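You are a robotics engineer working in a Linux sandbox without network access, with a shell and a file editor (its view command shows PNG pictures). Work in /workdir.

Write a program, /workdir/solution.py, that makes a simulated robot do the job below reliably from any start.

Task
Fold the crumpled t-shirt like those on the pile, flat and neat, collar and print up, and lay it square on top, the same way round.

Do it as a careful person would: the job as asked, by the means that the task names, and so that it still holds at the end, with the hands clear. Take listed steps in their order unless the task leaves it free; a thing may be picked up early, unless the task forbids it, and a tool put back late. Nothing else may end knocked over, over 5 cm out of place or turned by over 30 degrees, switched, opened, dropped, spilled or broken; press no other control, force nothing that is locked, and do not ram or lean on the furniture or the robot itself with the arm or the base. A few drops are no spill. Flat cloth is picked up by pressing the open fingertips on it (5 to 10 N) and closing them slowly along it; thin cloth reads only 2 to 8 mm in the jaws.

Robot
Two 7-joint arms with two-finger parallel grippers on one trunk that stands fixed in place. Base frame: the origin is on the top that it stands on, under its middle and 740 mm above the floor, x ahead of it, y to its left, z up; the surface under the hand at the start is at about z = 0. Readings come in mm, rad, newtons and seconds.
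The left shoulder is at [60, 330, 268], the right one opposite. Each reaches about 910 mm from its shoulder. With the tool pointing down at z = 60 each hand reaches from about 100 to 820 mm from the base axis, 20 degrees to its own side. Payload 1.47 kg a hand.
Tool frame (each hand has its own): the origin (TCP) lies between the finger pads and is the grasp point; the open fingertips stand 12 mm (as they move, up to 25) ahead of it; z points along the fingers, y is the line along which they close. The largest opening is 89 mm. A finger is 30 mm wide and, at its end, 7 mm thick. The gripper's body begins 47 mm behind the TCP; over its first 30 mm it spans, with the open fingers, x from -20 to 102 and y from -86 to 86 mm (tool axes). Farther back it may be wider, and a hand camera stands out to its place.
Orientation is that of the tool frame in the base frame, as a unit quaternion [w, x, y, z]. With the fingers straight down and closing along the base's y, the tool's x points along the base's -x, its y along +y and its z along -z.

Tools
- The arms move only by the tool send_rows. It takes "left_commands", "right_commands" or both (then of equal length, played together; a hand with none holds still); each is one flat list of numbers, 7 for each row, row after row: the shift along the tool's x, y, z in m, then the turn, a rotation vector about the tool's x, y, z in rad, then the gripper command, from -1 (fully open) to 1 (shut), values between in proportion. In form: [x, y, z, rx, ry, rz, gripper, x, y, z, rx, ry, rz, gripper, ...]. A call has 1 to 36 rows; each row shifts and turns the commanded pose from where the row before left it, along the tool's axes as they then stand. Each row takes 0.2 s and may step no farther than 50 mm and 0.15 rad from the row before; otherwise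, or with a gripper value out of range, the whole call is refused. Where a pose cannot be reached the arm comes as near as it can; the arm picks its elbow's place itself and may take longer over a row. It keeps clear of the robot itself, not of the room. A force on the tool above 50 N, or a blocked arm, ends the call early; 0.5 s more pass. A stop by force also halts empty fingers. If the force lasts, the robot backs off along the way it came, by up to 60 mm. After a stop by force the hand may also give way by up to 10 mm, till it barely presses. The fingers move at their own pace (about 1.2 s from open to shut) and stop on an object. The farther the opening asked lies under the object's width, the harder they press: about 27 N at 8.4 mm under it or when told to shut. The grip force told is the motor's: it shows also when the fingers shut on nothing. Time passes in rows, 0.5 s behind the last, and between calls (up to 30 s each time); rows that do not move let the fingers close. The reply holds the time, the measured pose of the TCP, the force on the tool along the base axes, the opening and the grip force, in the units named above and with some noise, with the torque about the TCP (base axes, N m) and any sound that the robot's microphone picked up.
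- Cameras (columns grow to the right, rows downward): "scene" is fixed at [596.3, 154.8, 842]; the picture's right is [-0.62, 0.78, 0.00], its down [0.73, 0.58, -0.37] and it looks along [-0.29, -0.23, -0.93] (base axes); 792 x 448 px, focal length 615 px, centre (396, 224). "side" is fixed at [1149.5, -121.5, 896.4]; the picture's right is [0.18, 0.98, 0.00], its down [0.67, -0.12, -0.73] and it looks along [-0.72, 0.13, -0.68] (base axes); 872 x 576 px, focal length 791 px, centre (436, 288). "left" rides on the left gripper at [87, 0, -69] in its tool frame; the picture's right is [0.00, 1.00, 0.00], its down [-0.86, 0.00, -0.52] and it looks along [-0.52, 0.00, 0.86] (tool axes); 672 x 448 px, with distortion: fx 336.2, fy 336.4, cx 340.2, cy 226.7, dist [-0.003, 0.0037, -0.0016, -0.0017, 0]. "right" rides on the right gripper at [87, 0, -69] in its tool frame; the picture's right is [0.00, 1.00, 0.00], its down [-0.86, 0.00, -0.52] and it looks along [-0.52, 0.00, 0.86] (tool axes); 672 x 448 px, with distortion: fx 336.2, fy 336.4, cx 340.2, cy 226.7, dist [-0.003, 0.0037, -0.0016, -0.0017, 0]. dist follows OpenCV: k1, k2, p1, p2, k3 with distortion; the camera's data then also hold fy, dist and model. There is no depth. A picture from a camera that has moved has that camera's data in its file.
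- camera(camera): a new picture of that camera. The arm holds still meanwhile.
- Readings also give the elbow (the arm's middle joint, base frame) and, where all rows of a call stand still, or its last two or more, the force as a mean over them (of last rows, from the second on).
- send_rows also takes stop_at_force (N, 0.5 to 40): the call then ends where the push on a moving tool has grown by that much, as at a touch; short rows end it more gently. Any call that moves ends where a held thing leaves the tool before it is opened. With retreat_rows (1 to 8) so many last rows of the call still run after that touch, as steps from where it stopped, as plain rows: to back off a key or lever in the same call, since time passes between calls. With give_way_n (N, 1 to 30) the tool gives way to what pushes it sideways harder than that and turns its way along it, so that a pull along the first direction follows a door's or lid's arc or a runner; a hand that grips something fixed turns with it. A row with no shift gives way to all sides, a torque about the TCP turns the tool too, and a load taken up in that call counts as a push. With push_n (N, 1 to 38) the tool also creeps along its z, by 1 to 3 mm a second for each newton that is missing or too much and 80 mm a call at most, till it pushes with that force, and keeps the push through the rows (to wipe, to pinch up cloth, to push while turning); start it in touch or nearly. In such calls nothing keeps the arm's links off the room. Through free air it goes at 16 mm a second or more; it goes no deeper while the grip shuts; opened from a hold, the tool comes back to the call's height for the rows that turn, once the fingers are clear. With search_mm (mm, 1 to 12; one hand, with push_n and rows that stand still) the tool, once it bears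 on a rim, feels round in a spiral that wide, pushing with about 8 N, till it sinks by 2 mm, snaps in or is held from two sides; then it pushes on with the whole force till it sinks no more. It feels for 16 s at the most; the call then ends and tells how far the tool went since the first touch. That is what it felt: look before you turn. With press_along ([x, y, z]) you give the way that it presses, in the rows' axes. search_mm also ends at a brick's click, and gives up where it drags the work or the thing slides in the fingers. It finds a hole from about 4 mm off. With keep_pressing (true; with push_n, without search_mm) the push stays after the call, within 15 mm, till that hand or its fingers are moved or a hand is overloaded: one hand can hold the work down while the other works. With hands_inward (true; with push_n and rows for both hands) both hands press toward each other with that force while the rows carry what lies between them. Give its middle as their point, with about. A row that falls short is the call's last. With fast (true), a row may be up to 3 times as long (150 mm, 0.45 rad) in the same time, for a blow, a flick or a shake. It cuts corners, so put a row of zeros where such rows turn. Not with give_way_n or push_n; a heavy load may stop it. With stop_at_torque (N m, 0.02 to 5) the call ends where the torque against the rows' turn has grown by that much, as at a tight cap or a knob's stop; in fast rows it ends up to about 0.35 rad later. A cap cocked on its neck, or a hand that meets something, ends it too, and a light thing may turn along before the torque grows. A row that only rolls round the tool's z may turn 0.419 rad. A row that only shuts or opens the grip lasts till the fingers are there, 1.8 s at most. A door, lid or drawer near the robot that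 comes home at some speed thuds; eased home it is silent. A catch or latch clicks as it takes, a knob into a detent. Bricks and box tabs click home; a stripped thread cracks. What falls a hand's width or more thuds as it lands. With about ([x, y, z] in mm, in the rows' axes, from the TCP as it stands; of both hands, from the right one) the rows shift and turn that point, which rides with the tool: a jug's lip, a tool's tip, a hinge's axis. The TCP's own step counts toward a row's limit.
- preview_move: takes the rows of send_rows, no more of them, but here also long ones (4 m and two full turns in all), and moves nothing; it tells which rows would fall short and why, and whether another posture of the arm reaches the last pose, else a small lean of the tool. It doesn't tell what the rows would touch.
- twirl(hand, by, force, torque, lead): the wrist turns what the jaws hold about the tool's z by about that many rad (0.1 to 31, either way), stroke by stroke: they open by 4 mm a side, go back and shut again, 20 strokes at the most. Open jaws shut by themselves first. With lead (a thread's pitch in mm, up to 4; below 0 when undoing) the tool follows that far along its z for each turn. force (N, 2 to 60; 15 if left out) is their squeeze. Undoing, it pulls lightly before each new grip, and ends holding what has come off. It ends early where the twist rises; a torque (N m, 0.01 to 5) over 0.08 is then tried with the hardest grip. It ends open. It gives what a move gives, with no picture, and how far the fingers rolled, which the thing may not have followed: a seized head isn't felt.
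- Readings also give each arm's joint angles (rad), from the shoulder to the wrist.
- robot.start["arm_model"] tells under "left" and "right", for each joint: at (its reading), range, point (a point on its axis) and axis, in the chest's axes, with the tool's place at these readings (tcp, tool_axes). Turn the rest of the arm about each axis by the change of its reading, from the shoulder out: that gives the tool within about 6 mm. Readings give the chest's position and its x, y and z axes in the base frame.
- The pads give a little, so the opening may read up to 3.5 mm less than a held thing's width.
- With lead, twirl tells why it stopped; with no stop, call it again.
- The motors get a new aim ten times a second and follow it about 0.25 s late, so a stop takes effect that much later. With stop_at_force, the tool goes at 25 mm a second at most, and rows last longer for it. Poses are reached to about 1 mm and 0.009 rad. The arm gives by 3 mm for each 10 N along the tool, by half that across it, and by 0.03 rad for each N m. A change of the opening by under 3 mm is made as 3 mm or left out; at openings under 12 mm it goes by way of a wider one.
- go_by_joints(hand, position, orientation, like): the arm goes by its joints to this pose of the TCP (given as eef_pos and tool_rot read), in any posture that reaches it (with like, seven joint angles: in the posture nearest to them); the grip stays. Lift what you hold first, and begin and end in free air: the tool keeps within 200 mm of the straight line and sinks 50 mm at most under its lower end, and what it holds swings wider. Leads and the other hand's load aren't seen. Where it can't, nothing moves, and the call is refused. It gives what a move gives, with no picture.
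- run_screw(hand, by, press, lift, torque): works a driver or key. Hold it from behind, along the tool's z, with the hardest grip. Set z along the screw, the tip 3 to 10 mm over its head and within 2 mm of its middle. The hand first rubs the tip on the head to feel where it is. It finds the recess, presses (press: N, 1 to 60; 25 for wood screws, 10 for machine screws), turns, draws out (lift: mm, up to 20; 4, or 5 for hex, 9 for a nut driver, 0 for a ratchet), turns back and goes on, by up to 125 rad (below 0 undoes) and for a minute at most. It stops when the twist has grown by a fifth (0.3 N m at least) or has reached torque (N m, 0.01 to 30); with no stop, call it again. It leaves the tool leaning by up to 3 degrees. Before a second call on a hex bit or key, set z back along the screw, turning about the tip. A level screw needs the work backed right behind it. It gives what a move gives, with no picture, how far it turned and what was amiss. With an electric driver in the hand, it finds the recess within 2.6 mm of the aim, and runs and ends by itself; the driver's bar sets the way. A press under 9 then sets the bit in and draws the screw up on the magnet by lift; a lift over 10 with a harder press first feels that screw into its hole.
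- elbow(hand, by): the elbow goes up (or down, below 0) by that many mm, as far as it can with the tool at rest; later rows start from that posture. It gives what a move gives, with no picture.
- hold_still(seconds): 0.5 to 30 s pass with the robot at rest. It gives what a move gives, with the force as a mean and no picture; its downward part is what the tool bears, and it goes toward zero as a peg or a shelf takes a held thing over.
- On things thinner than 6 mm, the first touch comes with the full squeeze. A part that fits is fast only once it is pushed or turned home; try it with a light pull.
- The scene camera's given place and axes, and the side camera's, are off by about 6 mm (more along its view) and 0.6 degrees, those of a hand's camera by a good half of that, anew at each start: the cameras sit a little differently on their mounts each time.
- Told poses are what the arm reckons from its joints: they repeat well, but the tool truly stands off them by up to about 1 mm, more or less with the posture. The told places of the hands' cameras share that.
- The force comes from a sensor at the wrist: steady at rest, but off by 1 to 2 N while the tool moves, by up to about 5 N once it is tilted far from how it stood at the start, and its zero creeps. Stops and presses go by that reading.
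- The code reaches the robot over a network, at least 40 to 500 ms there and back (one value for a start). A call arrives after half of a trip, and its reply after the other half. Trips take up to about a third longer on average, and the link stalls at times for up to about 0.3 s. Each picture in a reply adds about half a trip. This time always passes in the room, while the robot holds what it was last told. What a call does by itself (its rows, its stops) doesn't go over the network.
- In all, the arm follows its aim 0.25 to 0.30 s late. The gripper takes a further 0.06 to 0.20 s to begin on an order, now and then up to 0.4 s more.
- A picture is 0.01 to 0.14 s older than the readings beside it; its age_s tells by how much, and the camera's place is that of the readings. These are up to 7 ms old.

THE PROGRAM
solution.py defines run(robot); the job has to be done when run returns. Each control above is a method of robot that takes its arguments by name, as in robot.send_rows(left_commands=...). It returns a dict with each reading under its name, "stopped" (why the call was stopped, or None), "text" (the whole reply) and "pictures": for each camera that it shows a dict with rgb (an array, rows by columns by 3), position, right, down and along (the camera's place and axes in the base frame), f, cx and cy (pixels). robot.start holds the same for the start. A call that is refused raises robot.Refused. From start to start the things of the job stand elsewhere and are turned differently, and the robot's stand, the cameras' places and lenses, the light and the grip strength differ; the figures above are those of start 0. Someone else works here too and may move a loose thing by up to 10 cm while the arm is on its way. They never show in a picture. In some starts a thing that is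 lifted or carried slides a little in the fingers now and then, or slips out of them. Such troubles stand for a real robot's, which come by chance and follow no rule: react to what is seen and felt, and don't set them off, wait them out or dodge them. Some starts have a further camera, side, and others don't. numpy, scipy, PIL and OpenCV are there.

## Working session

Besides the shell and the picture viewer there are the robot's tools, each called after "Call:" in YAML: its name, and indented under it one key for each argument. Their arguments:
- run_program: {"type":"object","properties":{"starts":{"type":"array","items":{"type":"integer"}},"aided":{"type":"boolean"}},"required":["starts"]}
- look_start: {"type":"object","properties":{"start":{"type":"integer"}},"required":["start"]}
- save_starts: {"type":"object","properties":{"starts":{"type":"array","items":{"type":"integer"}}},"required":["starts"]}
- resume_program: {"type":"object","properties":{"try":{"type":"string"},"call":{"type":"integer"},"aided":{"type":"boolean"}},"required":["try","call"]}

Start 0 reads:
clock: 0.0
left_eef_pos: [354.2, 165.7, 354.0]
left_tool_rot: [0.0, 0.001, 1.0, 0.0]
left_ft_force: [0.0, 0.0, 0.0]
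left_moment: [0.0, 0.0, 0.0]
left_width: 88.8
left_gripper_force: 0.1
left_joint angles: [1.07, -0.529, -0.41, 2.122, -0.202, 1.511, -2.421]
left_elbow: [27.0, 433.2, 545.2]
right_eef_pos: [372.6, -121.5, 347.9]
right_tool_rot: [0.0, 0.0, 1.0, 0.0]
right_ft_force: [0.0, 0.0, 0.0]
right_moment: [0.0, 0.0, 0.0]
right_width: 88.8
right_gripper_force: 0.1
right_joint angles: [1.058, -0.377, -0.377, 2.042, -0.138, 1.454, -2.421]
right_elbow: [46.0, -393.9, 558.1]
chest position: [-0.0, -0.1, 268.0]
chest axes: [[1.0, 0.0004, 0.0], [-0.0004, 1.0, 0.0], [0.0, 0.0, 1.0]]
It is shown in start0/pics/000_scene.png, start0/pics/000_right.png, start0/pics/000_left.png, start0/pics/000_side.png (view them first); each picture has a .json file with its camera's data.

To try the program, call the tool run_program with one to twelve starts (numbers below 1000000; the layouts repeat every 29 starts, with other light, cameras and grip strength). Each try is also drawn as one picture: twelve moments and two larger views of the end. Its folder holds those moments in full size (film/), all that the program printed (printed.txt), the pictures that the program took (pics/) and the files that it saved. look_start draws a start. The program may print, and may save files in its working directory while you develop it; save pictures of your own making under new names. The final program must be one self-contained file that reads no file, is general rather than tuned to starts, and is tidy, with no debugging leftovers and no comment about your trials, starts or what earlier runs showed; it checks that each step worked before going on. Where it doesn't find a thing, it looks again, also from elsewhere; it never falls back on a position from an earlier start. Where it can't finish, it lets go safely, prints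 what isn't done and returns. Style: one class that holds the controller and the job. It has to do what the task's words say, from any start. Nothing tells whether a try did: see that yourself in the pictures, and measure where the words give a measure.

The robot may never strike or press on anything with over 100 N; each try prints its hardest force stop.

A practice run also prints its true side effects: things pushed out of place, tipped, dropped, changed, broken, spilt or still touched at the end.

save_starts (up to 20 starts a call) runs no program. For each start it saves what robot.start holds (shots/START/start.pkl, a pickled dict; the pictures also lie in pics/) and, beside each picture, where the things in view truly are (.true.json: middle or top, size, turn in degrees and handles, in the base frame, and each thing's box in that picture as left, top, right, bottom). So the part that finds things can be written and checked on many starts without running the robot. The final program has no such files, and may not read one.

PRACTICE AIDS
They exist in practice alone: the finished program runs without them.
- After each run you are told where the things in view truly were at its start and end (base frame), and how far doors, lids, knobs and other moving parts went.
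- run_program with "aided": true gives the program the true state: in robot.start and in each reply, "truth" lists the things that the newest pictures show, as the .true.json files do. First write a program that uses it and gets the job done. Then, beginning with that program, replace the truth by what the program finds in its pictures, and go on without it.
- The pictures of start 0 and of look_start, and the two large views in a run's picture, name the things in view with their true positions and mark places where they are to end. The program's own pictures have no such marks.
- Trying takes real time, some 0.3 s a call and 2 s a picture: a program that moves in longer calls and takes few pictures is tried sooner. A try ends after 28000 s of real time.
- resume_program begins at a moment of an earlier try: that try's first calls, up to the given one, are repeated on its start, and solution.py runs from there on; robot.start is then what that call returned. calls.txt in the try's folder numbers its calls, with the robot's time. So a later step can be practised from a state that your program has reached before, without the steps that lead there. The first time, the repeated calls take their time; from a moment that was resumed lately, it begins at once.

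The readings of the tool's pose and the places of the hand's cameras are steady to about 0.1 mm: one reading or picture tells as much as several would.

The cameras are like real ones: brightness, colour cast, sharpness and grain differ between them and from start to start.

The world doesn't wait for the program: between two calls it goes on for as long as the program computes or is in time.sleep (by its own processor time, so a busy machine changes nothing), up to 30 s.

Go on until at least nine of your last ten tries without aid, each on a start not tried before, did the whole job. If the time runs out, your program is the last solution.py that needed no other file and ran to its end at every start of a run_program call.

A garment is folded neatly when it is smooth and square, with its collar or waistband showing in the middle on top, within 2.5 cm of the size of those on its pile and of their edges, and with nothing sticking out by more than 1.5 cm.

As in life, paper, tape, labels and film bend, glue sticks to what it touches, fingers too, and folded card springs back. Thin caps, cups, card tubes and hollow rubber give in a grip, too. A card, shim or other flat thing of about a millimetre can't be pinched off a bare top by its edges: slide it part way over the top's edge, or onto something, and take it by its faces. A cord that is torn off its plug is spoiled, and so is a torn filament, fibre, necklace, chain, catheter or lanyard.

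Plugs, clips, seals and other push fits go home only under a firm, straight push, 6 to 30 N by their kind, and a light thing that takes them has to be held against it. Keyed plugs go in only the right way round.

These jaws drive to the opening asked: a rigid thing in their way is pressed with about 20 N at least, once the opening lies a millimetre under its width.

```bash
cd /workdir; ls -laR . | head -50; nproc; free -g; python3 -c "import numpy, scipy, cv2, PIL, sys; print(sys.version, numpy.__version__, scipy.__version__, cv2.__version__, PIL.__version__)"; pip list 2>/dev/null
```

```text
.:
total 16
drwxr-xr-x  4 agent agent 4096 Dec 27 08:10 .
drwxr-xr-x 22 root  root  4096 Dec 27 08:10 ..
drwxr-xr-x  2 agent agent 4096 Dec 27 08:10 pics
drwxr-xr-x  3 agent agent 4096 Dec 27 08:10 start0

./pics:
total 8
drwxr-xr-x 2 agent agent 4096 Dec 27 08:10 .
drwxr-xr-x 4 agent agent 4096 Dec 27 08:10 ..

./start0:
total 12
drwxr-xr-x 3 agent agent 4096 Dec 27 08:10 .
drwxr-xr-x 4 agent agent 4096 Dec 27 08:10 ..
drwxr-xr-x 2 agent agent 4096 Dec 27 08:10 pics

./start0/pics:
total 1692
drwxr-xr-x 2 agent agent   4096 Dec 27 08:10 .
drwxr-xr-x 3 agent agent   4096 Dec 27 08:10 ..
-rw-r--r-- 1 agent agent    269 Jan  1  1970 000_left.json
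-rw-r--r-- 1 agent agent 369387 Jan  1  1970 000_left.png
-rw-r--r-- 1 agent agent    271 Jan  1  1970 000_right.json
-rw-r--r-- 1 agent agent 357399 Jan  1  1970 000_right.png
-rw-r--r-- 1 agent agent    195 Jan  1  1970 000_scene.json
-rw-r--r-- 1 agent agent 423307 Jan  1  1970 000_scene.png
-rw-r--r-- 1 agent agent    196 Jan  1  1970 000_side.json
-rw-r--r-- 1 agent agent 545226 Jan  1  1970 000_side.png
2
               total        used        free      shared  buff/cache   available
Mem:               3           0           3           0           0           3
Swap:              0           0           0
3.13.15 (main, Aug  5 2026, 12:25:43) [GCC 15.3.0] 2.3.5 1.16.1 4.12.0 12.3.0
```

View /workdir/start0/pics/000_scene.png

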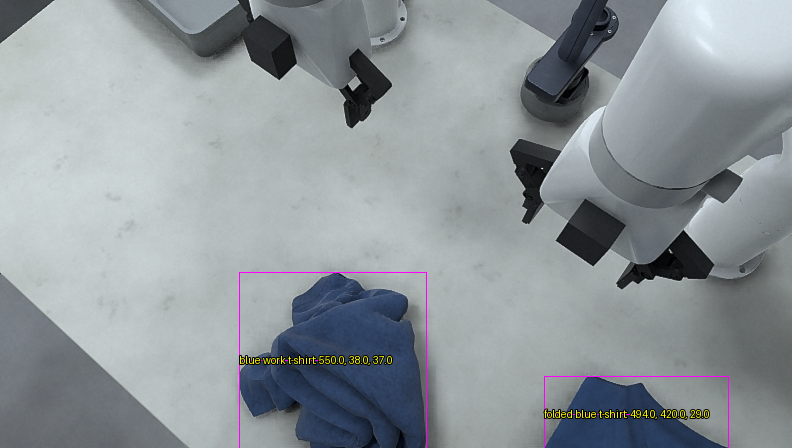

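View /workdir/start0/pics/000_side.png

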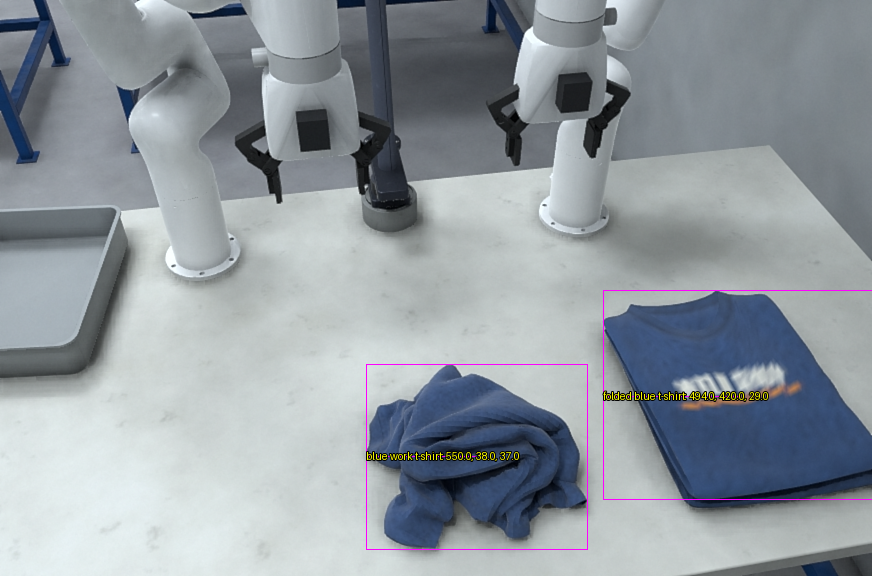

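View /workdir/start0/pics/000_left.png

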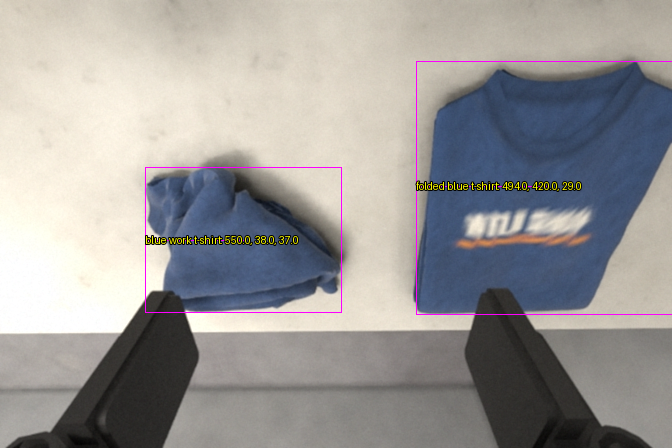

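View /workdir/start0/pics/000_right.png

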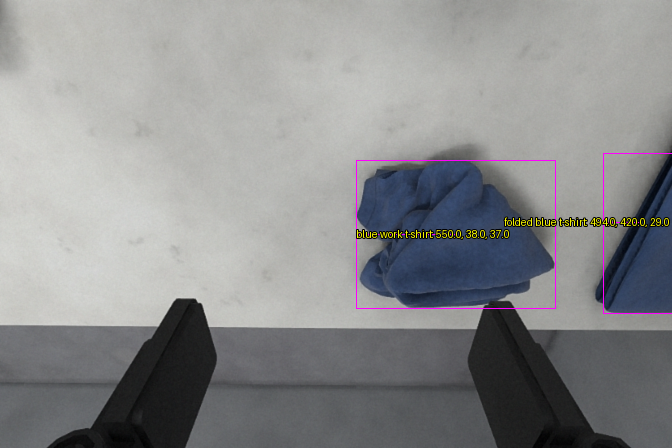

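Call:
save_starts:
  starts: [0,1,2,3,4,5,6,7,8,9,10,11,12,13,14,15,16,17,18,19]

```text
shots/0: start.pkl, pics/000_scene.true.json, pics/000_right.true.json, pics/000_left.true.json, pics/000_side.true.json
shots/1: start.pkl, pics/000_scene.true.json, pics/000_right.true.json, pics/000_left.true.json, pics/000_side.true.json
shots/2: start.pkl, pics/000_scene.true.json, pics/000_right.true.json, pics/000_left.true.json, pics/000_side.true.json
shots/3: start.pkl, pics/000_scene.true.json, pics/000_right.true.json, pics/000_left.true.json, pics/000_side.true.json
shots/4: start.pkl, pics/000_scene.true.json, pics/000_right.true.json, pics/000_left.true.json, pics/000_side.true.json
shots/5: start.pkl, pics/000_scene.true.json, pics/000_right.true.json, pics/000_left.true.json, pics/000_side.true.json
shots/6: start.pkl, pics/000_scene.true.json, pics/000_right.true.json, pics/000_left.true.json, pics/000_side.true.json
shots/7: start.pkl, pics/000_scene.true.json, pics/000_right.true.json, pics/000_left.true.json, pics/000_side.true.json
shots/8: start.pkl, pics/000_scene.true.json, pics/000_right.true.json, pics/000_left.true.json, pics/000_side.true.json
shots/9: start.pkl, pics/000_scene.true.json, pics/000_right.true.json, pics/000_left.true.json, pics/000_side.true.json
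shots/10: start.pkl, pics/000_scene.true.json, pics/000_right.true.json, pics/000_left.true.json, pics/000_side.true.json
shots/11: start.pkl, pics/000_scene.true.json, pics/000_right.true.json, pics/000_left.true.json, pics/000_side.true.json
shots/12: start.pkl, pics/000_scene.true.json, pics/000_right.true.json, pics/000_left.true.json, pics/000_side.true.json
shots/13: start.pkl, pics/000_scene.true.json, pics/000_right.true.json, pics/000_left.true.json, pics/000_side.true.json
shots/14: start.pkl, pics/000_scene.true.json, pics/000_right.true.json, pics/000_left.true.json, pics/000_side.true.json
shots/15: start.pkl, pics/000_scene.true.json, pics/000_right.true.json, pics/000_left.true.json, pics/000_side.true.json
shots/16: start.pkl, pics/000_scene.true.json, pics/000_right.true.json, pics/000_left.true.json, pics/000_side.true.json
shots/17: start.pkl, pics/000_scene.true.json, pics/000_right.true.json, pics/000_left.true.json, pics/000_side.true.json
shots/18: start.pkl, pics/000_scene.true.json, pics/000_right.true.json, pics/000_left.true.json, pics/000_side.true.json
shots/19: start.pkl, pics/000_scene.true.json, pics/000_right.true.json, pics/000_left.true.json, pics/000_side.true.json
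```

```bash
cd /workdir; cat start0/pics/*.json; ls -R shots | head -40
```

```text
{"position": [268.3, 165.0, 422.5], "right": [-0.0, 1.0, 0.0007], "down": [0.8559, -0.0004, 0.5172], "along": [0.5172, 0.0006, -0.8559], "f": 336.2, "cx": 340.2, "cy": 226.7, "fy": 336.4, "dist": [-0.003, 0.0037, -0.0016, -0.0017, 0], "model": "radial", "age_s": 0.051}{"position": [286.0, -122.1, 415.9], "right": [-0.0008, 1.0, 0.0007], "down": [0.8556, 0.0004, 0.5176], "along": [0.5176, 0.0009, -0.8556], "f": 336.2, "cx": 340.2, "cy": 226.7, "fy": 336.4, "dist": [-0.003, 0.0037, -0.0016, -0.0017, 0], "model": "radial", "age_s": 0.04}{"position": [596.3, 154.8, 842.0], "right": [-0.6213, 0.7836, 0.0], "down": [0.7276, 0.5769, -0.3712], "along": [-0.2909, -0.2306, -0.9286], "f": 615.4, "cx": 396.0, "cy": 224.0, "age_s": 0.048}{"position": [1149.5, -121.5, 896.4], "right": [0.1758, 0.9844, 0.0], "down": [0.6715, -0.1199, -0.7313], "along": [-0.7199, 0.1286, -0.6821], "f": 791.3, "cx": 436.0, "cy": 288.0, "age_s": 0.028}shots:
0
1
10
11
12
13
14
15
16
17
18
19
2
3
4
5
6
7
8
9

shots/0:
pics
start.pkl

shots/0/pics:
000_left.json
000_left.png
000_left.true.json
000_right.json
000_right.png
000_right.true.json
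000_scene.json
000_scene.png
000_scene.true.json
000_side.json
000_side.png
000_side.true.json
```

Call:
save_starts:
  starts: [20,21,22,23,24,25,26,27,28,29,30,31]

```text
shots/20: start.pkl, pics/000_scene.true.json, pics/000_right.true.json, pics/000_left.true.json, pics/000_side.true.json
shots/21: start.pkl, pics/000_scene.true.json, pics/000_right.true.json, pics/000_left.true.json, pics/000_side.true.json
shots/22: start.pkl, pics/000_scene.true.json, pics/000_right.true.json, pics/000_left.true.json, pics/000_side.true.json
shots/23: start.pkl, pics/000_scene.true.json, pics/000_right.true.json, pics/000_left.true.json, pics/000_side.true.json
shots/24: start.pkl, pics/000_scene.true.json, pics/000_right.true.json, pics/000_left.true.json, pics/000_side.true.json
shots/25: start.pkl, pics/000_scene.true.json, pics/000_right.true.json, pics/000_left.true.json, pics/000_side.true.json
shots/26: start.pkl, pics/000_scene.true.json, pics/000_right.true.json, pics/000_left.true.json, pics/000_side.true.json
shots/27: start.pkl, pics/000_scene.true.json, pics/000_right.true.json, pics/000_left.true.json, pics/000_side.true.json
shots/28: start.pkl, pics/000_scene.true.json, pics/000_right.true.json, pics/000_left.true.json, pics/000_side.true.json
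shots/29: start.pkl, pics/000_scene.true.json, pics/000_right.true.json, pics/000_left.true.json, pics/000_side.true.json
shots/30: start.pkl, pics/000_scene.true.json, pics/000_right.true.json, pics/000_left.true.json, pics/000_side.true.json
shots/31: start.pkl, pics/000_scene.true.json, pics/000_right.true.json, pics/000_left.true.json, pics/000_side.true.json
```

```bash
cd /workdir; cat shots/0/pics/000_side.true.json; echo; python3 -c "
import pickle
s=pickle.load(open('shots/0/start.pkl','rb'))
for k,v in s.items():
    if k=='pictures':
        for c,p in v.items(): print(c,{a:(b if a!='rgb' else b.shape) for a,b in p.items()})
    else: print(k,':',v)
"
```

```text
{"time_s": 0.0, "things": [{"name": "blue work t-shirt", "centre": [550.0, 38.0, 37.0], "corners": [[459.0, 70.0, 57.0], [461.0, -89.0, 2.0], [644.0, -85.0, 1.0], [639.0, 165.0, 11.0]], "top_z": 108.0, "own_corners": [[642.0, 92.0, 2.0], [561.0, 6.0, 2.0], [657.0, -63.0, 1.0], [590.0, 100.0, 1.0]], "lies_open": 0.14, "neck": [458.0, -79.0, 2.0], "box": [366, 364, 587, 549]}, {"name": "folded blue t-shirt", "centre": [494.0, 420.0, 29.0], "size": [286.0, 372.0, 20.0], "yaw": 92.0, "tilt": 0, "foot_top_z": [20.0, 39.0], "box": [603, 290, 872, 499]}]}
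stopped : None
text : clock: 0.0
left_eef_pos: [354.2, 165.7, 354.0]
left_tool_rot: [0.0, 0.001, 1.0, 0.0]
left_ft_force: [0.0, 0.0, 0.0]
left_moment: [0.0, 0.0, 0.0]
left_width: 88.8
left_gripper_force: 0.1
left_joint angles: [1.07, -0.529, -0.41, 2.122, -0.202, 1.511, -2.421]
left_elbow: [27.0, 433.2, 545.2]
right_eef_pos: [372.6, -121.5, 347.9]
right_tool_rot: [0.0, 0.0, 1.0, 0.0]
right_ft_force: [0.0, 0.0, 0.0]
right_moment: [0.0, 0.0, 0.0]
right_width: 88.8
right_gripper_force: 0.1
right_joint angles: [1.058, -0.377, -0.377, 2.042, -0.138, 1.454, -2.421]
right_elbow: [46.0, -393.9, 558.1]
chest position: [-0.0, -0.1, 268.0]
chest axes: [[1.0, 0.0004, 0.0], [-0.0004, 1.0, 0.0], [0.0, 0.0, 1.0]]
clock : 0.0
left_eef_pos : [354.2, 165.7, 354.0]
left_tool_rot : [0.0, 0.001, 1.0, 0.0]
left_ft_force : [0.0, 0.0, 0.0]
left_moment : [0.0, 0.0, 0.0]
left_width : 88.8
left_gripper_force : 0.1
left_joint angles : [1.07, -0.529, -0.41, 2.122, -0.202, 1.511, -2.421]
left_elbow : [27.0, 433.2, 545.2]
right_eef_pos : [372.6, -121.5, 347.9]
right_tool_rot : [0.0, 0.0, 1.0, 0.0]
right_ft_force : [0.0, 0.0, 0.0]
right_moment : [0.0, 0.0, 0.0]
right_width : 88.8
right_gripper_force : 0.1
right_joint angles : [1.058, -0.377, -0.377, 2.042, -0.138, 1.454, -2.421]
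right_elbow : [46.0, -393.9, 558.1]
chest position : [-0.0, -0.1, 268.0]
chest axes : [[1.0, 0.0004, 0.0], [-0.0004, 1.0, 0.0], [0.0, 0.0, 1.0]]
scene {'position': array([596.3, 154.8, 842. ]), 'right': array([-0.6213,  0.7836,  0.    ]), 'down': array([ 0.7276,  0.5769, -0.3712]), 'along': array([-0.2909, -0.2306, -0.9286]), 'f': 615.4, 'cx': 396.0, 'cy': 224.0, 'age_s': 0.048, 'rgb': (448, 792, 3)}
right {'position': array([ 286. , -122.1,  415.9]), 'right': array([-8.e-04,  1.e+00,  7.e-04]), 'down': array([8.556e-01, 4.000e-04, 5.176e-01]), 'along': array([ 0.5176,  0.0009, -0.8556]), 'f': 336.2, 'cx': 340.2, 'cy': 226.7, 'fy': 336.4, 'dist': array([-0.003 ,  0.0037, -0.0016, -0.0017,  0.    ]), 'model': 'radial', 'age_s': 0.04, 'rgb': (448, 672, 3)}
left {'position': array([268.3, 165. , 422.5]), 'right': array([-0.e+00,  1.e+00,  7.e-04]), 'down': array([ 8.559e-01, -4.000e-04,  5.172e-01]), 'along': array([ 5.172e-01,  6.000e-04, -8.559e-01]), 'f': 336.2, 'cx': 340.2, 'cy': 226.7, 'fy': 336.4, 'dist': array([-0.003 ,  0.0037, -0.0016, -0.0017,  0.    ]), 'model': 'radial', 'age_s': 0.051, 'rgb': (448, 672, 3)}
side {'position': array([1149.5, -121.5,  896.4]), 'right': array([0.1758, 0.9844, 0.    ]), 'down': array([ 0.6715, -0.1199, -0.7313]), 'along': array([-0.7199,  0.1286, -0.6821]), 'f': 791.3, 'cx': 436.0, 'cy': 288.0, 'age_s': 0.028, 'rgb': (576, 872, 3)}
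arm_model : {'left': {'at': [1.06954, -0.52883, -0.41015, 2.12302, -0.20281, 1.51215, -2.42042], 'range': [[-3.05433, 3.05433], [-2.02458, 2.05949], [-3.05433, 3.05433], [-0.05236, 3.15905], [-3.05433, 3.05433], [-1.65806, 3.10669], [-3.05433, 3.05433]], 'point': [[60.0, 330.0, 0.0], [60.0, 330.0, 0.0], [-11.0, 459.7, 253.0], [27.3, 433.3, 277.3], [297.5, 215.9, 332.9], [297.5, 215.9, 332.9], [354.4, 165.7, 235.8]], 'axis': [[0.0, 0.0, -1.0], [0.877, 0.4805, 0.0], [0.2425, -0.4425, -0.8634], [0.6388, 0.7426, -0.2012], [-0.7489, 0.6601, 0.059], [0.6613, 0.7502, -0.0001], [0.0004, -0.0002, 1.0]], 'slides': [False, False, False, False, False, False, False], 'tcp': [354.4, 165.7, 86.0], 'tool_axes': [[-1.0, 0.0013, 0.0004], [0.0013, 1.0, 0.0002], [-0.0004, 0.0002, -1.0]]}, 'right': {'at': [1.0568, -0.37786, -0.37699, 2.04221, -0.13718, 1.45403, -2.42112], 'range': [[-3.05433, 3.05433], [-2.02458, 2.05949], [-3.05433, 3.05433], [-0.05236, 3.15905], [-3.05433, 3.05433], [-1.65806, 3.10669], [-3.05433, 3.05433]], 'point': [[60.0, -330.0, 0.0], [60.0, -330.0, 0.0], [6.9, -424.1, 272.4], [46.0, -394.1, 290.4], [315.4, -171.8, 326.7], [315.4, -171.8, 326.7], [372.5, -121.7, 229.7]], 'axis': [[0.0, 0.0, 1.0], [-0.8708, 0.4916, 0.0], [-0.1813, -0.3212, 0.9295], [-0.6414, 0.7551, 0.1358], [0.7465, 0.6551, -0.1165], [-0.6596, 0.7516, 0.0], [0.0001, 0.0001, -1.0]], 'slides': [False, False, False, False, False, False, False], 'tcp': [372.5, -121.6, 79.9], 'tool_axes': [[-1.0, 0.0003, -0.0001], [0.0003, 1.0, 0.0001], [0.0001, 0.0001, -1.0]]}}
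```

```bash
cd /workdir; mkdir -p dev; cat > dev/mont.py <<'EOF'
import cv2, numpy as np, sys
def mont(ims, cols, w=None, labels=None):
    if w is None: w=ims[0].shape[1]
    out=[]
    for i,im in enumerate(ims):
        if im.ndim==2: im=np.dstack([im]*3)
        h=int(im.shape[0]*w/im.shape[1])
        im=cv2.resize(im,(w,h),interpolation=cv2.INTER_AREA)
        if labels: cv2.putText(im,str(labels[i]),(4,16),cv2.FONT_HERSHEY_SIMPLEX,0.5,(0,0,255),2)
        out.append(im)
    H=max(o.shape[0] for o in out)
    rows=(len(out)+cols-1)//cols
    M=np.zeros((rows*H,cols*w,3),np.uint8)
    for i,o in enumerate(out):
        M[(i//cols)*H:(i//cols)*H+o.shape[0],(i%cols)*w:(i%cols+1)*w]=o
    return M
if __name__=='__main__':
    out=sys.argv[1]; cols=int(sys.argv[2]); w=int(sys.argv[3]); fs=sys.argv[4:]
    cv2.imwrite(out,mont([cv2.imread(f) for f in fs],cols,w,[f.split('/')[-1][:-4] for f in fs]))
EOF
python3 - <<'EOF'
import sys; sys.path.insert(0,'dev')
from mont import *
import pickle, json
for cam in ['scene','side']:
    ims=[cv2.imread(f'shots/{s}/pics/000_{cam}.png') for s in range(30)]
    cv2.imwrite(f'dev/m_{cam}.png',mont(ims,5,390,list(range(30))))
for s in range(32):
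    st=pickle.load(open(f'shots/{s}/start.pkl','rb'))
    th={}
    for c in ['scene','side','left','right']:
        for t in json.load(open(f'shots/{s}/pics/000_{c}.true.json'))['things']: th[t['name']]=t
    print(s, list(st['pictures']), st['pictures']['scene']['position'], st['pictures']['scene']['along'], st['pictures']['scene']['f'], st['pictures']['scene']['rgb'].shape, st['arm_model']['left']['point'][0], st['chest position'])
    for n,t in th.items(): print('     ',n,t['centre'],t.get('size'),t.get('yaw'),t.get('foot_top_z'),t.get('top_z'),t.get('lies_open'))
EOF
```

```text
0 ['scene', 'right', 'left', 'side'] [596.3 154.8 842. ] [-0.2909 -0.2306 -0.9286] 615.4 (448, 792, 3) [60.0, 330.0, 0.0] [-0.0, -0.1, 268.0]
      blue work t-shirt [550.0, 38.0, 37.0] None None None 108.0 0.14
      folded blue t-shirt [494.0, 420.0, 29.0] [286.0, 372.0, 20.0] 92.0 [20.0, 39.0] None None
1 ['scene', 'right', 'left', 'side'] [342.4  -6.9 968.8] [-0.3124  0.0636 -0.9478] 615.4 (448, 792, 3) [60.0, 330.0, 0.0] [0.0, 0.1, 268.0]
      blue work t-shirt [224.0, 40.0, 37.0] None None None 108.0 0.14
      folded blue t-shirt [483.0, 410.0, 9.0] [286.0, 372.0, 20.0] 35.0 [-4.0, 22.0] None None
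2 ['scene', 'right', 'left', 'side'] [457.9  45.4 877.8] [-0.1196 -0.0822 -0.9894] 615.4 (448, 792, 3) [60.0, 330.0, 0.0] [-0.0, 0.2, 268.0]
      blue work t-shirt [558.0, -30.0, 37.0] None None None 108.0 0.14
      folded blue t-shirt [717.0, 341.0, 29.0] [286.0, 372.0, 20.0] 56.0 [20.0, 39.0] None None
3 ['scene', 'right', 'left', 'side'] [722.  166.7 897.3] [-0.4001 -0.2436 -0.8835] 615.4 (448, 792, 3) [60.0, 330.0, 0.0] [-0.1, 0.0, 268.1]
      blue work t-shirt [491.0, 13.0, 37.0] None None None 108.0 0.14
      folded blue t-shirt [699.0, 350.0, 9.0] [286.0, 372.0, 20.0] 28.0 [-4.0, 22.0] None None
4 ['scene', 'right', 'left', 'side'] [419.3  -7.4 885.9] [-0.2144  0.0646 -0.9746] 615.4 (448, 792, 3) [60.0, 330.0, 0.0] [-0.0, 0.1, 267.9]
      blue work t-shirt [417.0, -45.0, 37.0] None None None 108.0 0.14
      folded blue t-shirt [600.0, 359.0, 9.0] [286.0, 372.0, 20.0] 49.0 [-4.0, 22.0] None None
5 ['scene', 'right', 'left', 'side'] [586.5 -47.7 829.7] [-0.3713  0.1528 -0.9158] 615.4 (448, 792, 3) [60.0, 330.0, 0.0] [-0.1, 0.1, 268.1]
      blue work t-shirt [479.0, -3.0, 37.0] None None None 109.0 0.15
      folded blue t-shirt [603.0, 247.0, 29.0] [286.0, 372.0, 20.0] 42.0 [20.0, 39.0] None None
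6 ['scene', 'right', 'left', 'side'] [532.9 184.6 904.3] [-0.3443 -0.1492 -0.9269] 615.4 (448, 792, 3) [60.0, 330.0, 0.0] [-0.2, -0.0, 267.8]
      blue work t-shirt [401.0, 161.0, 37.0] None None None 108.0 0.14
      folded blue t-shirt [628.0, 328.0, 9.0] [286.0, 372.0, 20.0] 39.0 [-4.0, 22.0] None None
7 ['scene', 'right', 'left', 'side'] [372.5 -44.2 922.5] [-0.2786  0.1258 -0.9521] 615.4 (448, 792, 3) [60.0, 330.0, 0.0] [-0.0, -0.1, 267.9]
      blue work t-shirt [309.0, 87.0, 37.0] None None None 108.0 0.14
      folded blue t-shirt [573.0, 362.0, 9.0] [286.0, 372.0, 20.0] 46.0 [-4.0, 22.0] None None
8 ['scene', 'right', 'left', 'side'] [610.    5.7 852.1] [-0.4197 -0.1067 -0.9014] 615.4 (448, 792, 3) [60.0, 330.0, 0.0] [0.0, 0.0, 268.1]
      blue work t-shirt [414.0, -42.0, 37.0] None None None 108.0 0.14
      folded blue t-shirt [637.0, 283.0, 9.0] [286.0, 372.0, 20.0] 31.0 [-4.0, 22.0] None None
9 ['scene', 'right', 'left', 'side'] [188.2 104.9 876.4] [ 0.3426 -0.0874 -0.9354] 615.4 (448, 792, 3) [60.0, 330.0, 0.0] [-0.1, -0.1, 268.1]
      blue work t-shirt [482.0, 129.0, 37.0] None None None 108.0 0.14
10 ['scene', 'right', 'left', 'side'] [ 455.7 -120.   972.1] [-0.3409  0.1472 -0.9285] 615.4 (448, 792, 3) [60.0, 330.0, 0.0] [-0.1, 0.2, 267.9]
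      blue work t-shirt [337.0, 7.0, 37.0] None None None 108.0 0.15
      folded blue t-shirt [578.0, 318.0, 9.0] [286.0, 372.0, 20.0] 61.0 [-4.0, 22.0] None None
11 ['scene', 'right', 'left', 'side'] [441.4 303.1 921.2] [-0.1548 -0.2673 -0.9511] 615.4 (448, 792, 3) [60.0, 330.0, 0.0] [0.1, 0.1, 267.9]
      blue work t-shirt [490.0, 159.0, 37.0] None None None 108.0 0.14
      folded blue t-shirt [674.0, 444.0, 9.0] [286.0, 372.0, 20.0] 50.0 [-4.0, 22.0] None None
12 ['scene', 'right', 'left', 'side'] [319.1 120.3 986.8] [-0.1032 -0.0307 -0.9942] 615.4 (448, 792, 3) [60.0, 330.0, 0.0] [-0.1, -0.1, 267.9]
      blue work t-shirt [372.0, 159.0, 37.0] None None None 108.0 0.14
      folded blue t-shirt [560.0, 492.0, 9.0] [286.0, 372.0, 20.0] 58.0 [-4.0, 22.0] None None
13 ['scene', 'right', 'left', 'side'] [218.3  -1.  864.7] [ 0.2242  0.0785 -0.9714] 615.4 (448, 792, 3) [60.0, 330.0, 0.0] [-0.1, -0.1, 267.8]
      blue work t-shirt [485.0, 84.0, 37.0] None None None 108.0 0.14
      folded blue t-shirt [414.0, 477.0, 9.0] [286.0, 372.0, 20.0] 76.0 [-4.0, 22.0] None None
14 ['scene', 'right', 'left', 'side'] [593.4  50.2 870.8] [-0.357  -0.1349 -0.9243] 615.4 (448, 792, 3) [60.0, 330.0, 0.0] [0.0, -0.0, 268.0]
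      blue work t-shirt [474.0, -108.0, 37.0] None None None 108.0 0.14
      folded blue t-shirt [668.0, 319.0, 9.0] [286.0, 372.0, 20.0] 42.0 [-4.0, 22.0] None None
15 ['scene', 'right', 'left', 'side'] [441.2 -14.3 898.5] [-0.1906  0.1096 -0.9755] 615.4 (448, 792, 3) [60.0, 330.0, 0.0] [0.0, 0.1, 268.0]
      blue work t-shirt [439.0, 32.0, 37.0] None None None 108.0 0.14
      folded blue t-shirt [674.0, 364.0, 9.0] [286.0, 372.0, 20.0] 40.0 [-4.0, 22.0] None None
16 ['scene', 'right', 'left', 'side'] [519.6 -96.  859. ] [-0.2731  0.2073 -0.9394] 615.4 (448, 792, 3) [60.0, 330.0, 0.0] [-0.1, -0.0, 268.0]
      blue work t-shirt [516.0, 56.0, 37.0] None None None 108.0 0.14
17 ['scene', 'right', 'left', 'side'] [663.2 122.2 831.3] [-0.4086 -0.101  -0.9071] 615.4 (448, 792, 3) [60.0, 330.0, 0.0] [-0.1, 0.1, 267.9]
      blue work t-shirt [554.0, 35.0, 37.0] None None None 108.0 0.14
      folded blue t-shirt [492.0, 332.0, 9.0] [286.0, 372.0, 20.0] 94.0 [-4.0, 22.0] None None
18 ['scene', 'right', 'left', 'side'] [ 165.4 -174.1  946.6] [-0.0705  0.0811 -0.9942] 615.4 (448, 792, 3) [60.0, 330.0, 0.0] [-0.2, 0.2, 267.9]
      blue work t-shirt [178.0, -164.0, 37.0] None None None 108.0 0.14
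      folded blue t-shirt [636.0, -207.0, 9.0] [286.0, 372.0, 20.0] 7.0 [-4.0, 22.0] None None
19 ['scene', 'right', 'left', 'side'] [469.   94.5 925.6] [-0.3967 -0.1269 -0.9091] 615.4 (448, 792, 3) [60.0, 330.0, 0.0] [-0.1, -0.1, 268.0]
      blue work t-shirt [268.0, -35.0, 37.0] None None None 108.0 0.15
      folded blue t-shirt [453.0, 282.0, 9.0] [286.0, 372.0, 20.0] 45.0 [-4.0, 22.0] None None
20 ['scene', 'right', 'left', 'side'] [ 469.9 -101.1  946.1] [-0.4419  0.1246 -0.8884] 615.4 (448, 792, 3) [60.0, 330.0, 0.0] [0.1, 0.1, 268.2]
      blue work t-shirt [248.0, -7.0, 37.0] None None None 108.0 0.14
      folded blue t-shirt [416.0, 274.0, 9.0] [286.0, 372.0, 20.0] 48.0 [-4.0, 22.0] None None
21 ['scene', 'right', 'left', 'side'] [ 572.9 -199.9  824.5] [-0.324   0.2662 -0.9078] 615.4 (448, 792, 3) [60.0, 330.0, 0.0] [0.1, -0.1, 268.0]
      blue work t-shirt [458.0, -142.0, 37.0] None None None 108.0 0.14
      folded blue t-shirt [608.0, 197.0, 9.0] [286.0, 372.0, 20.0] 54.0 [-4.0, 22.0] None None
22 ['scene', 'right', 'left', 'side'] [616.  189.  854.7] [-0.3818 -0.2259 -0.8962] 615.4 (448, 792, 3) [60.0, 330.0, 0.0] [0.0, -0.1, 268.0]
      blue work t-shirt [431.0, 83.0, 37.0] None None None 108.0 0.14
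      folded blue t-shirt [652.0, 377.0, 9.0] [286.0, 372.0, 20.0] 52.0 [-4.0, 22.0] None None
23 ['scene', 'right', 'left', 'side'] [556.6  67.3 876.7] [-0.2618 -0.1175 -0.9579] 615.4 (448, 792, 3) [60.0, 330.0, 0.0] [-0.1, -0.0, 268.0]
      blue work t-shirt [535.0, -49.0, 37.0] None None None 108.0 0.14
      folded blue t-shirt [479.0, 420.0, 9.0] [286.0, 372.0, 20.0] 77.0 [-4.0, 22.0] None None
24 ['scene', 'right', 'left', 'side'] [ 414.  -126.7  885.9] [-0.1465  0.1163 -0.9823] 615.4 (448, 792, 3) [60.0, 330.0, 0.0] [-0.0, -0.1, 268.1]
      blue work t-shirt [490.0, -72.0, 37.0] None None None 108.0 0.14
      folded blue t-shirt [626.0, 220.0, 9.0] [286.0, 372.0, 20.0] 45.0 [-4.0, 22.0] None None
25 ['scene', 'right', 'left', 'side'] [646.6 -57.4 849.6] [-0.3734  0.0144 -0.9276] 615.4 (448, 792, 3) [60.0, 330.0, 0.0] [-0.2, 0.2, 267.9]
      blue work t-shirt [546.0, -119.0, 37.0] None None None 108.0 0.14
      folded blue t-shirt [493.0, 323.0, 9.0] [286.0, 372.0, 20.0] 81.0 [-4.0, 22.0] None None
26 ['scene', 'right', 'left', 'side'] [622.6 139.7 837.6] [-0.3453 -0.222  -0.9118] 615.4 (448, 792, 3) [60.0, 330.0, 0.0] [0.0, -0.1, 267.9]
      blue work t-shirt [550.0, -45.0, 37.0] None None None 108.0 0.14
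      folded blue t-shirt [401.0, 357.0, 9.0] [286.0, 372.0, 20.0] 82.0 [-4.0, 22.0] None None
27 ['scene', 'right', 'left', 'side'] [608.5  24.5 860.6] [-0.3087  0.1176 -0.9439] 615.4 (448, 792, 3) [60.0, 330.0, 0.0] [-0.0, 0.1, 267.8]
      blue work t-shirt [550.0, 91.0, 37.0] None None None 108.0 0.14
28 ['scene', 'right', 'left', 'side'] [ 532.2 -119.9  845.5] [-0.3265  0.1592 -0.9317] 615.4 (448, 792, 3) [60.0, 330.0, 0.0] [0.0, 0.1, 268.3]
      blue work t-shirt [439.0, -20.0, 37.0] None None None 108.0 0.14
29 ['scene', 'right', 'left', 'side'] [557.8  53.6 869. ] [-0.2517 -0.0778 -0.9647] 615.4 (448, 792, 3) [60.0, 330.0, 0.0] [-0.0, -0.1, 268.0]
      blue work t-shirt [550.0, 38.0, 37.0] None None None 108.0 0.14
30 ['scene', 'right', 'left', 'side'] [ 335.9 -104.5  943.7] [-0.2972  0.1904 -0.9357] 615.4 (448, 792, 3) [60.0, 330.0, 0.0] [0.1, 0.1, 268.1]
      blue work t-shirt [224.0, 40.0, 37.0] None None None 108.0 0.14
      folded blue t-shirt [483.0, 410.0, 9.0] [286.0, 372.0, 20.0] 35.0 [-4.0, 22.0] None None
31 ['scene', 'right', 'left', 'side'] [ 623.4 -168.5  836.8] [-0.327   0.2467 -0.9122] 615.4 (448, 792, 3) [60.0, 330.0, 0.0] [0.1, -0.0, 268.1]
      blue work t-shirt [558.0, -30.0, 37.0] None None None 108.0 0.14
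```

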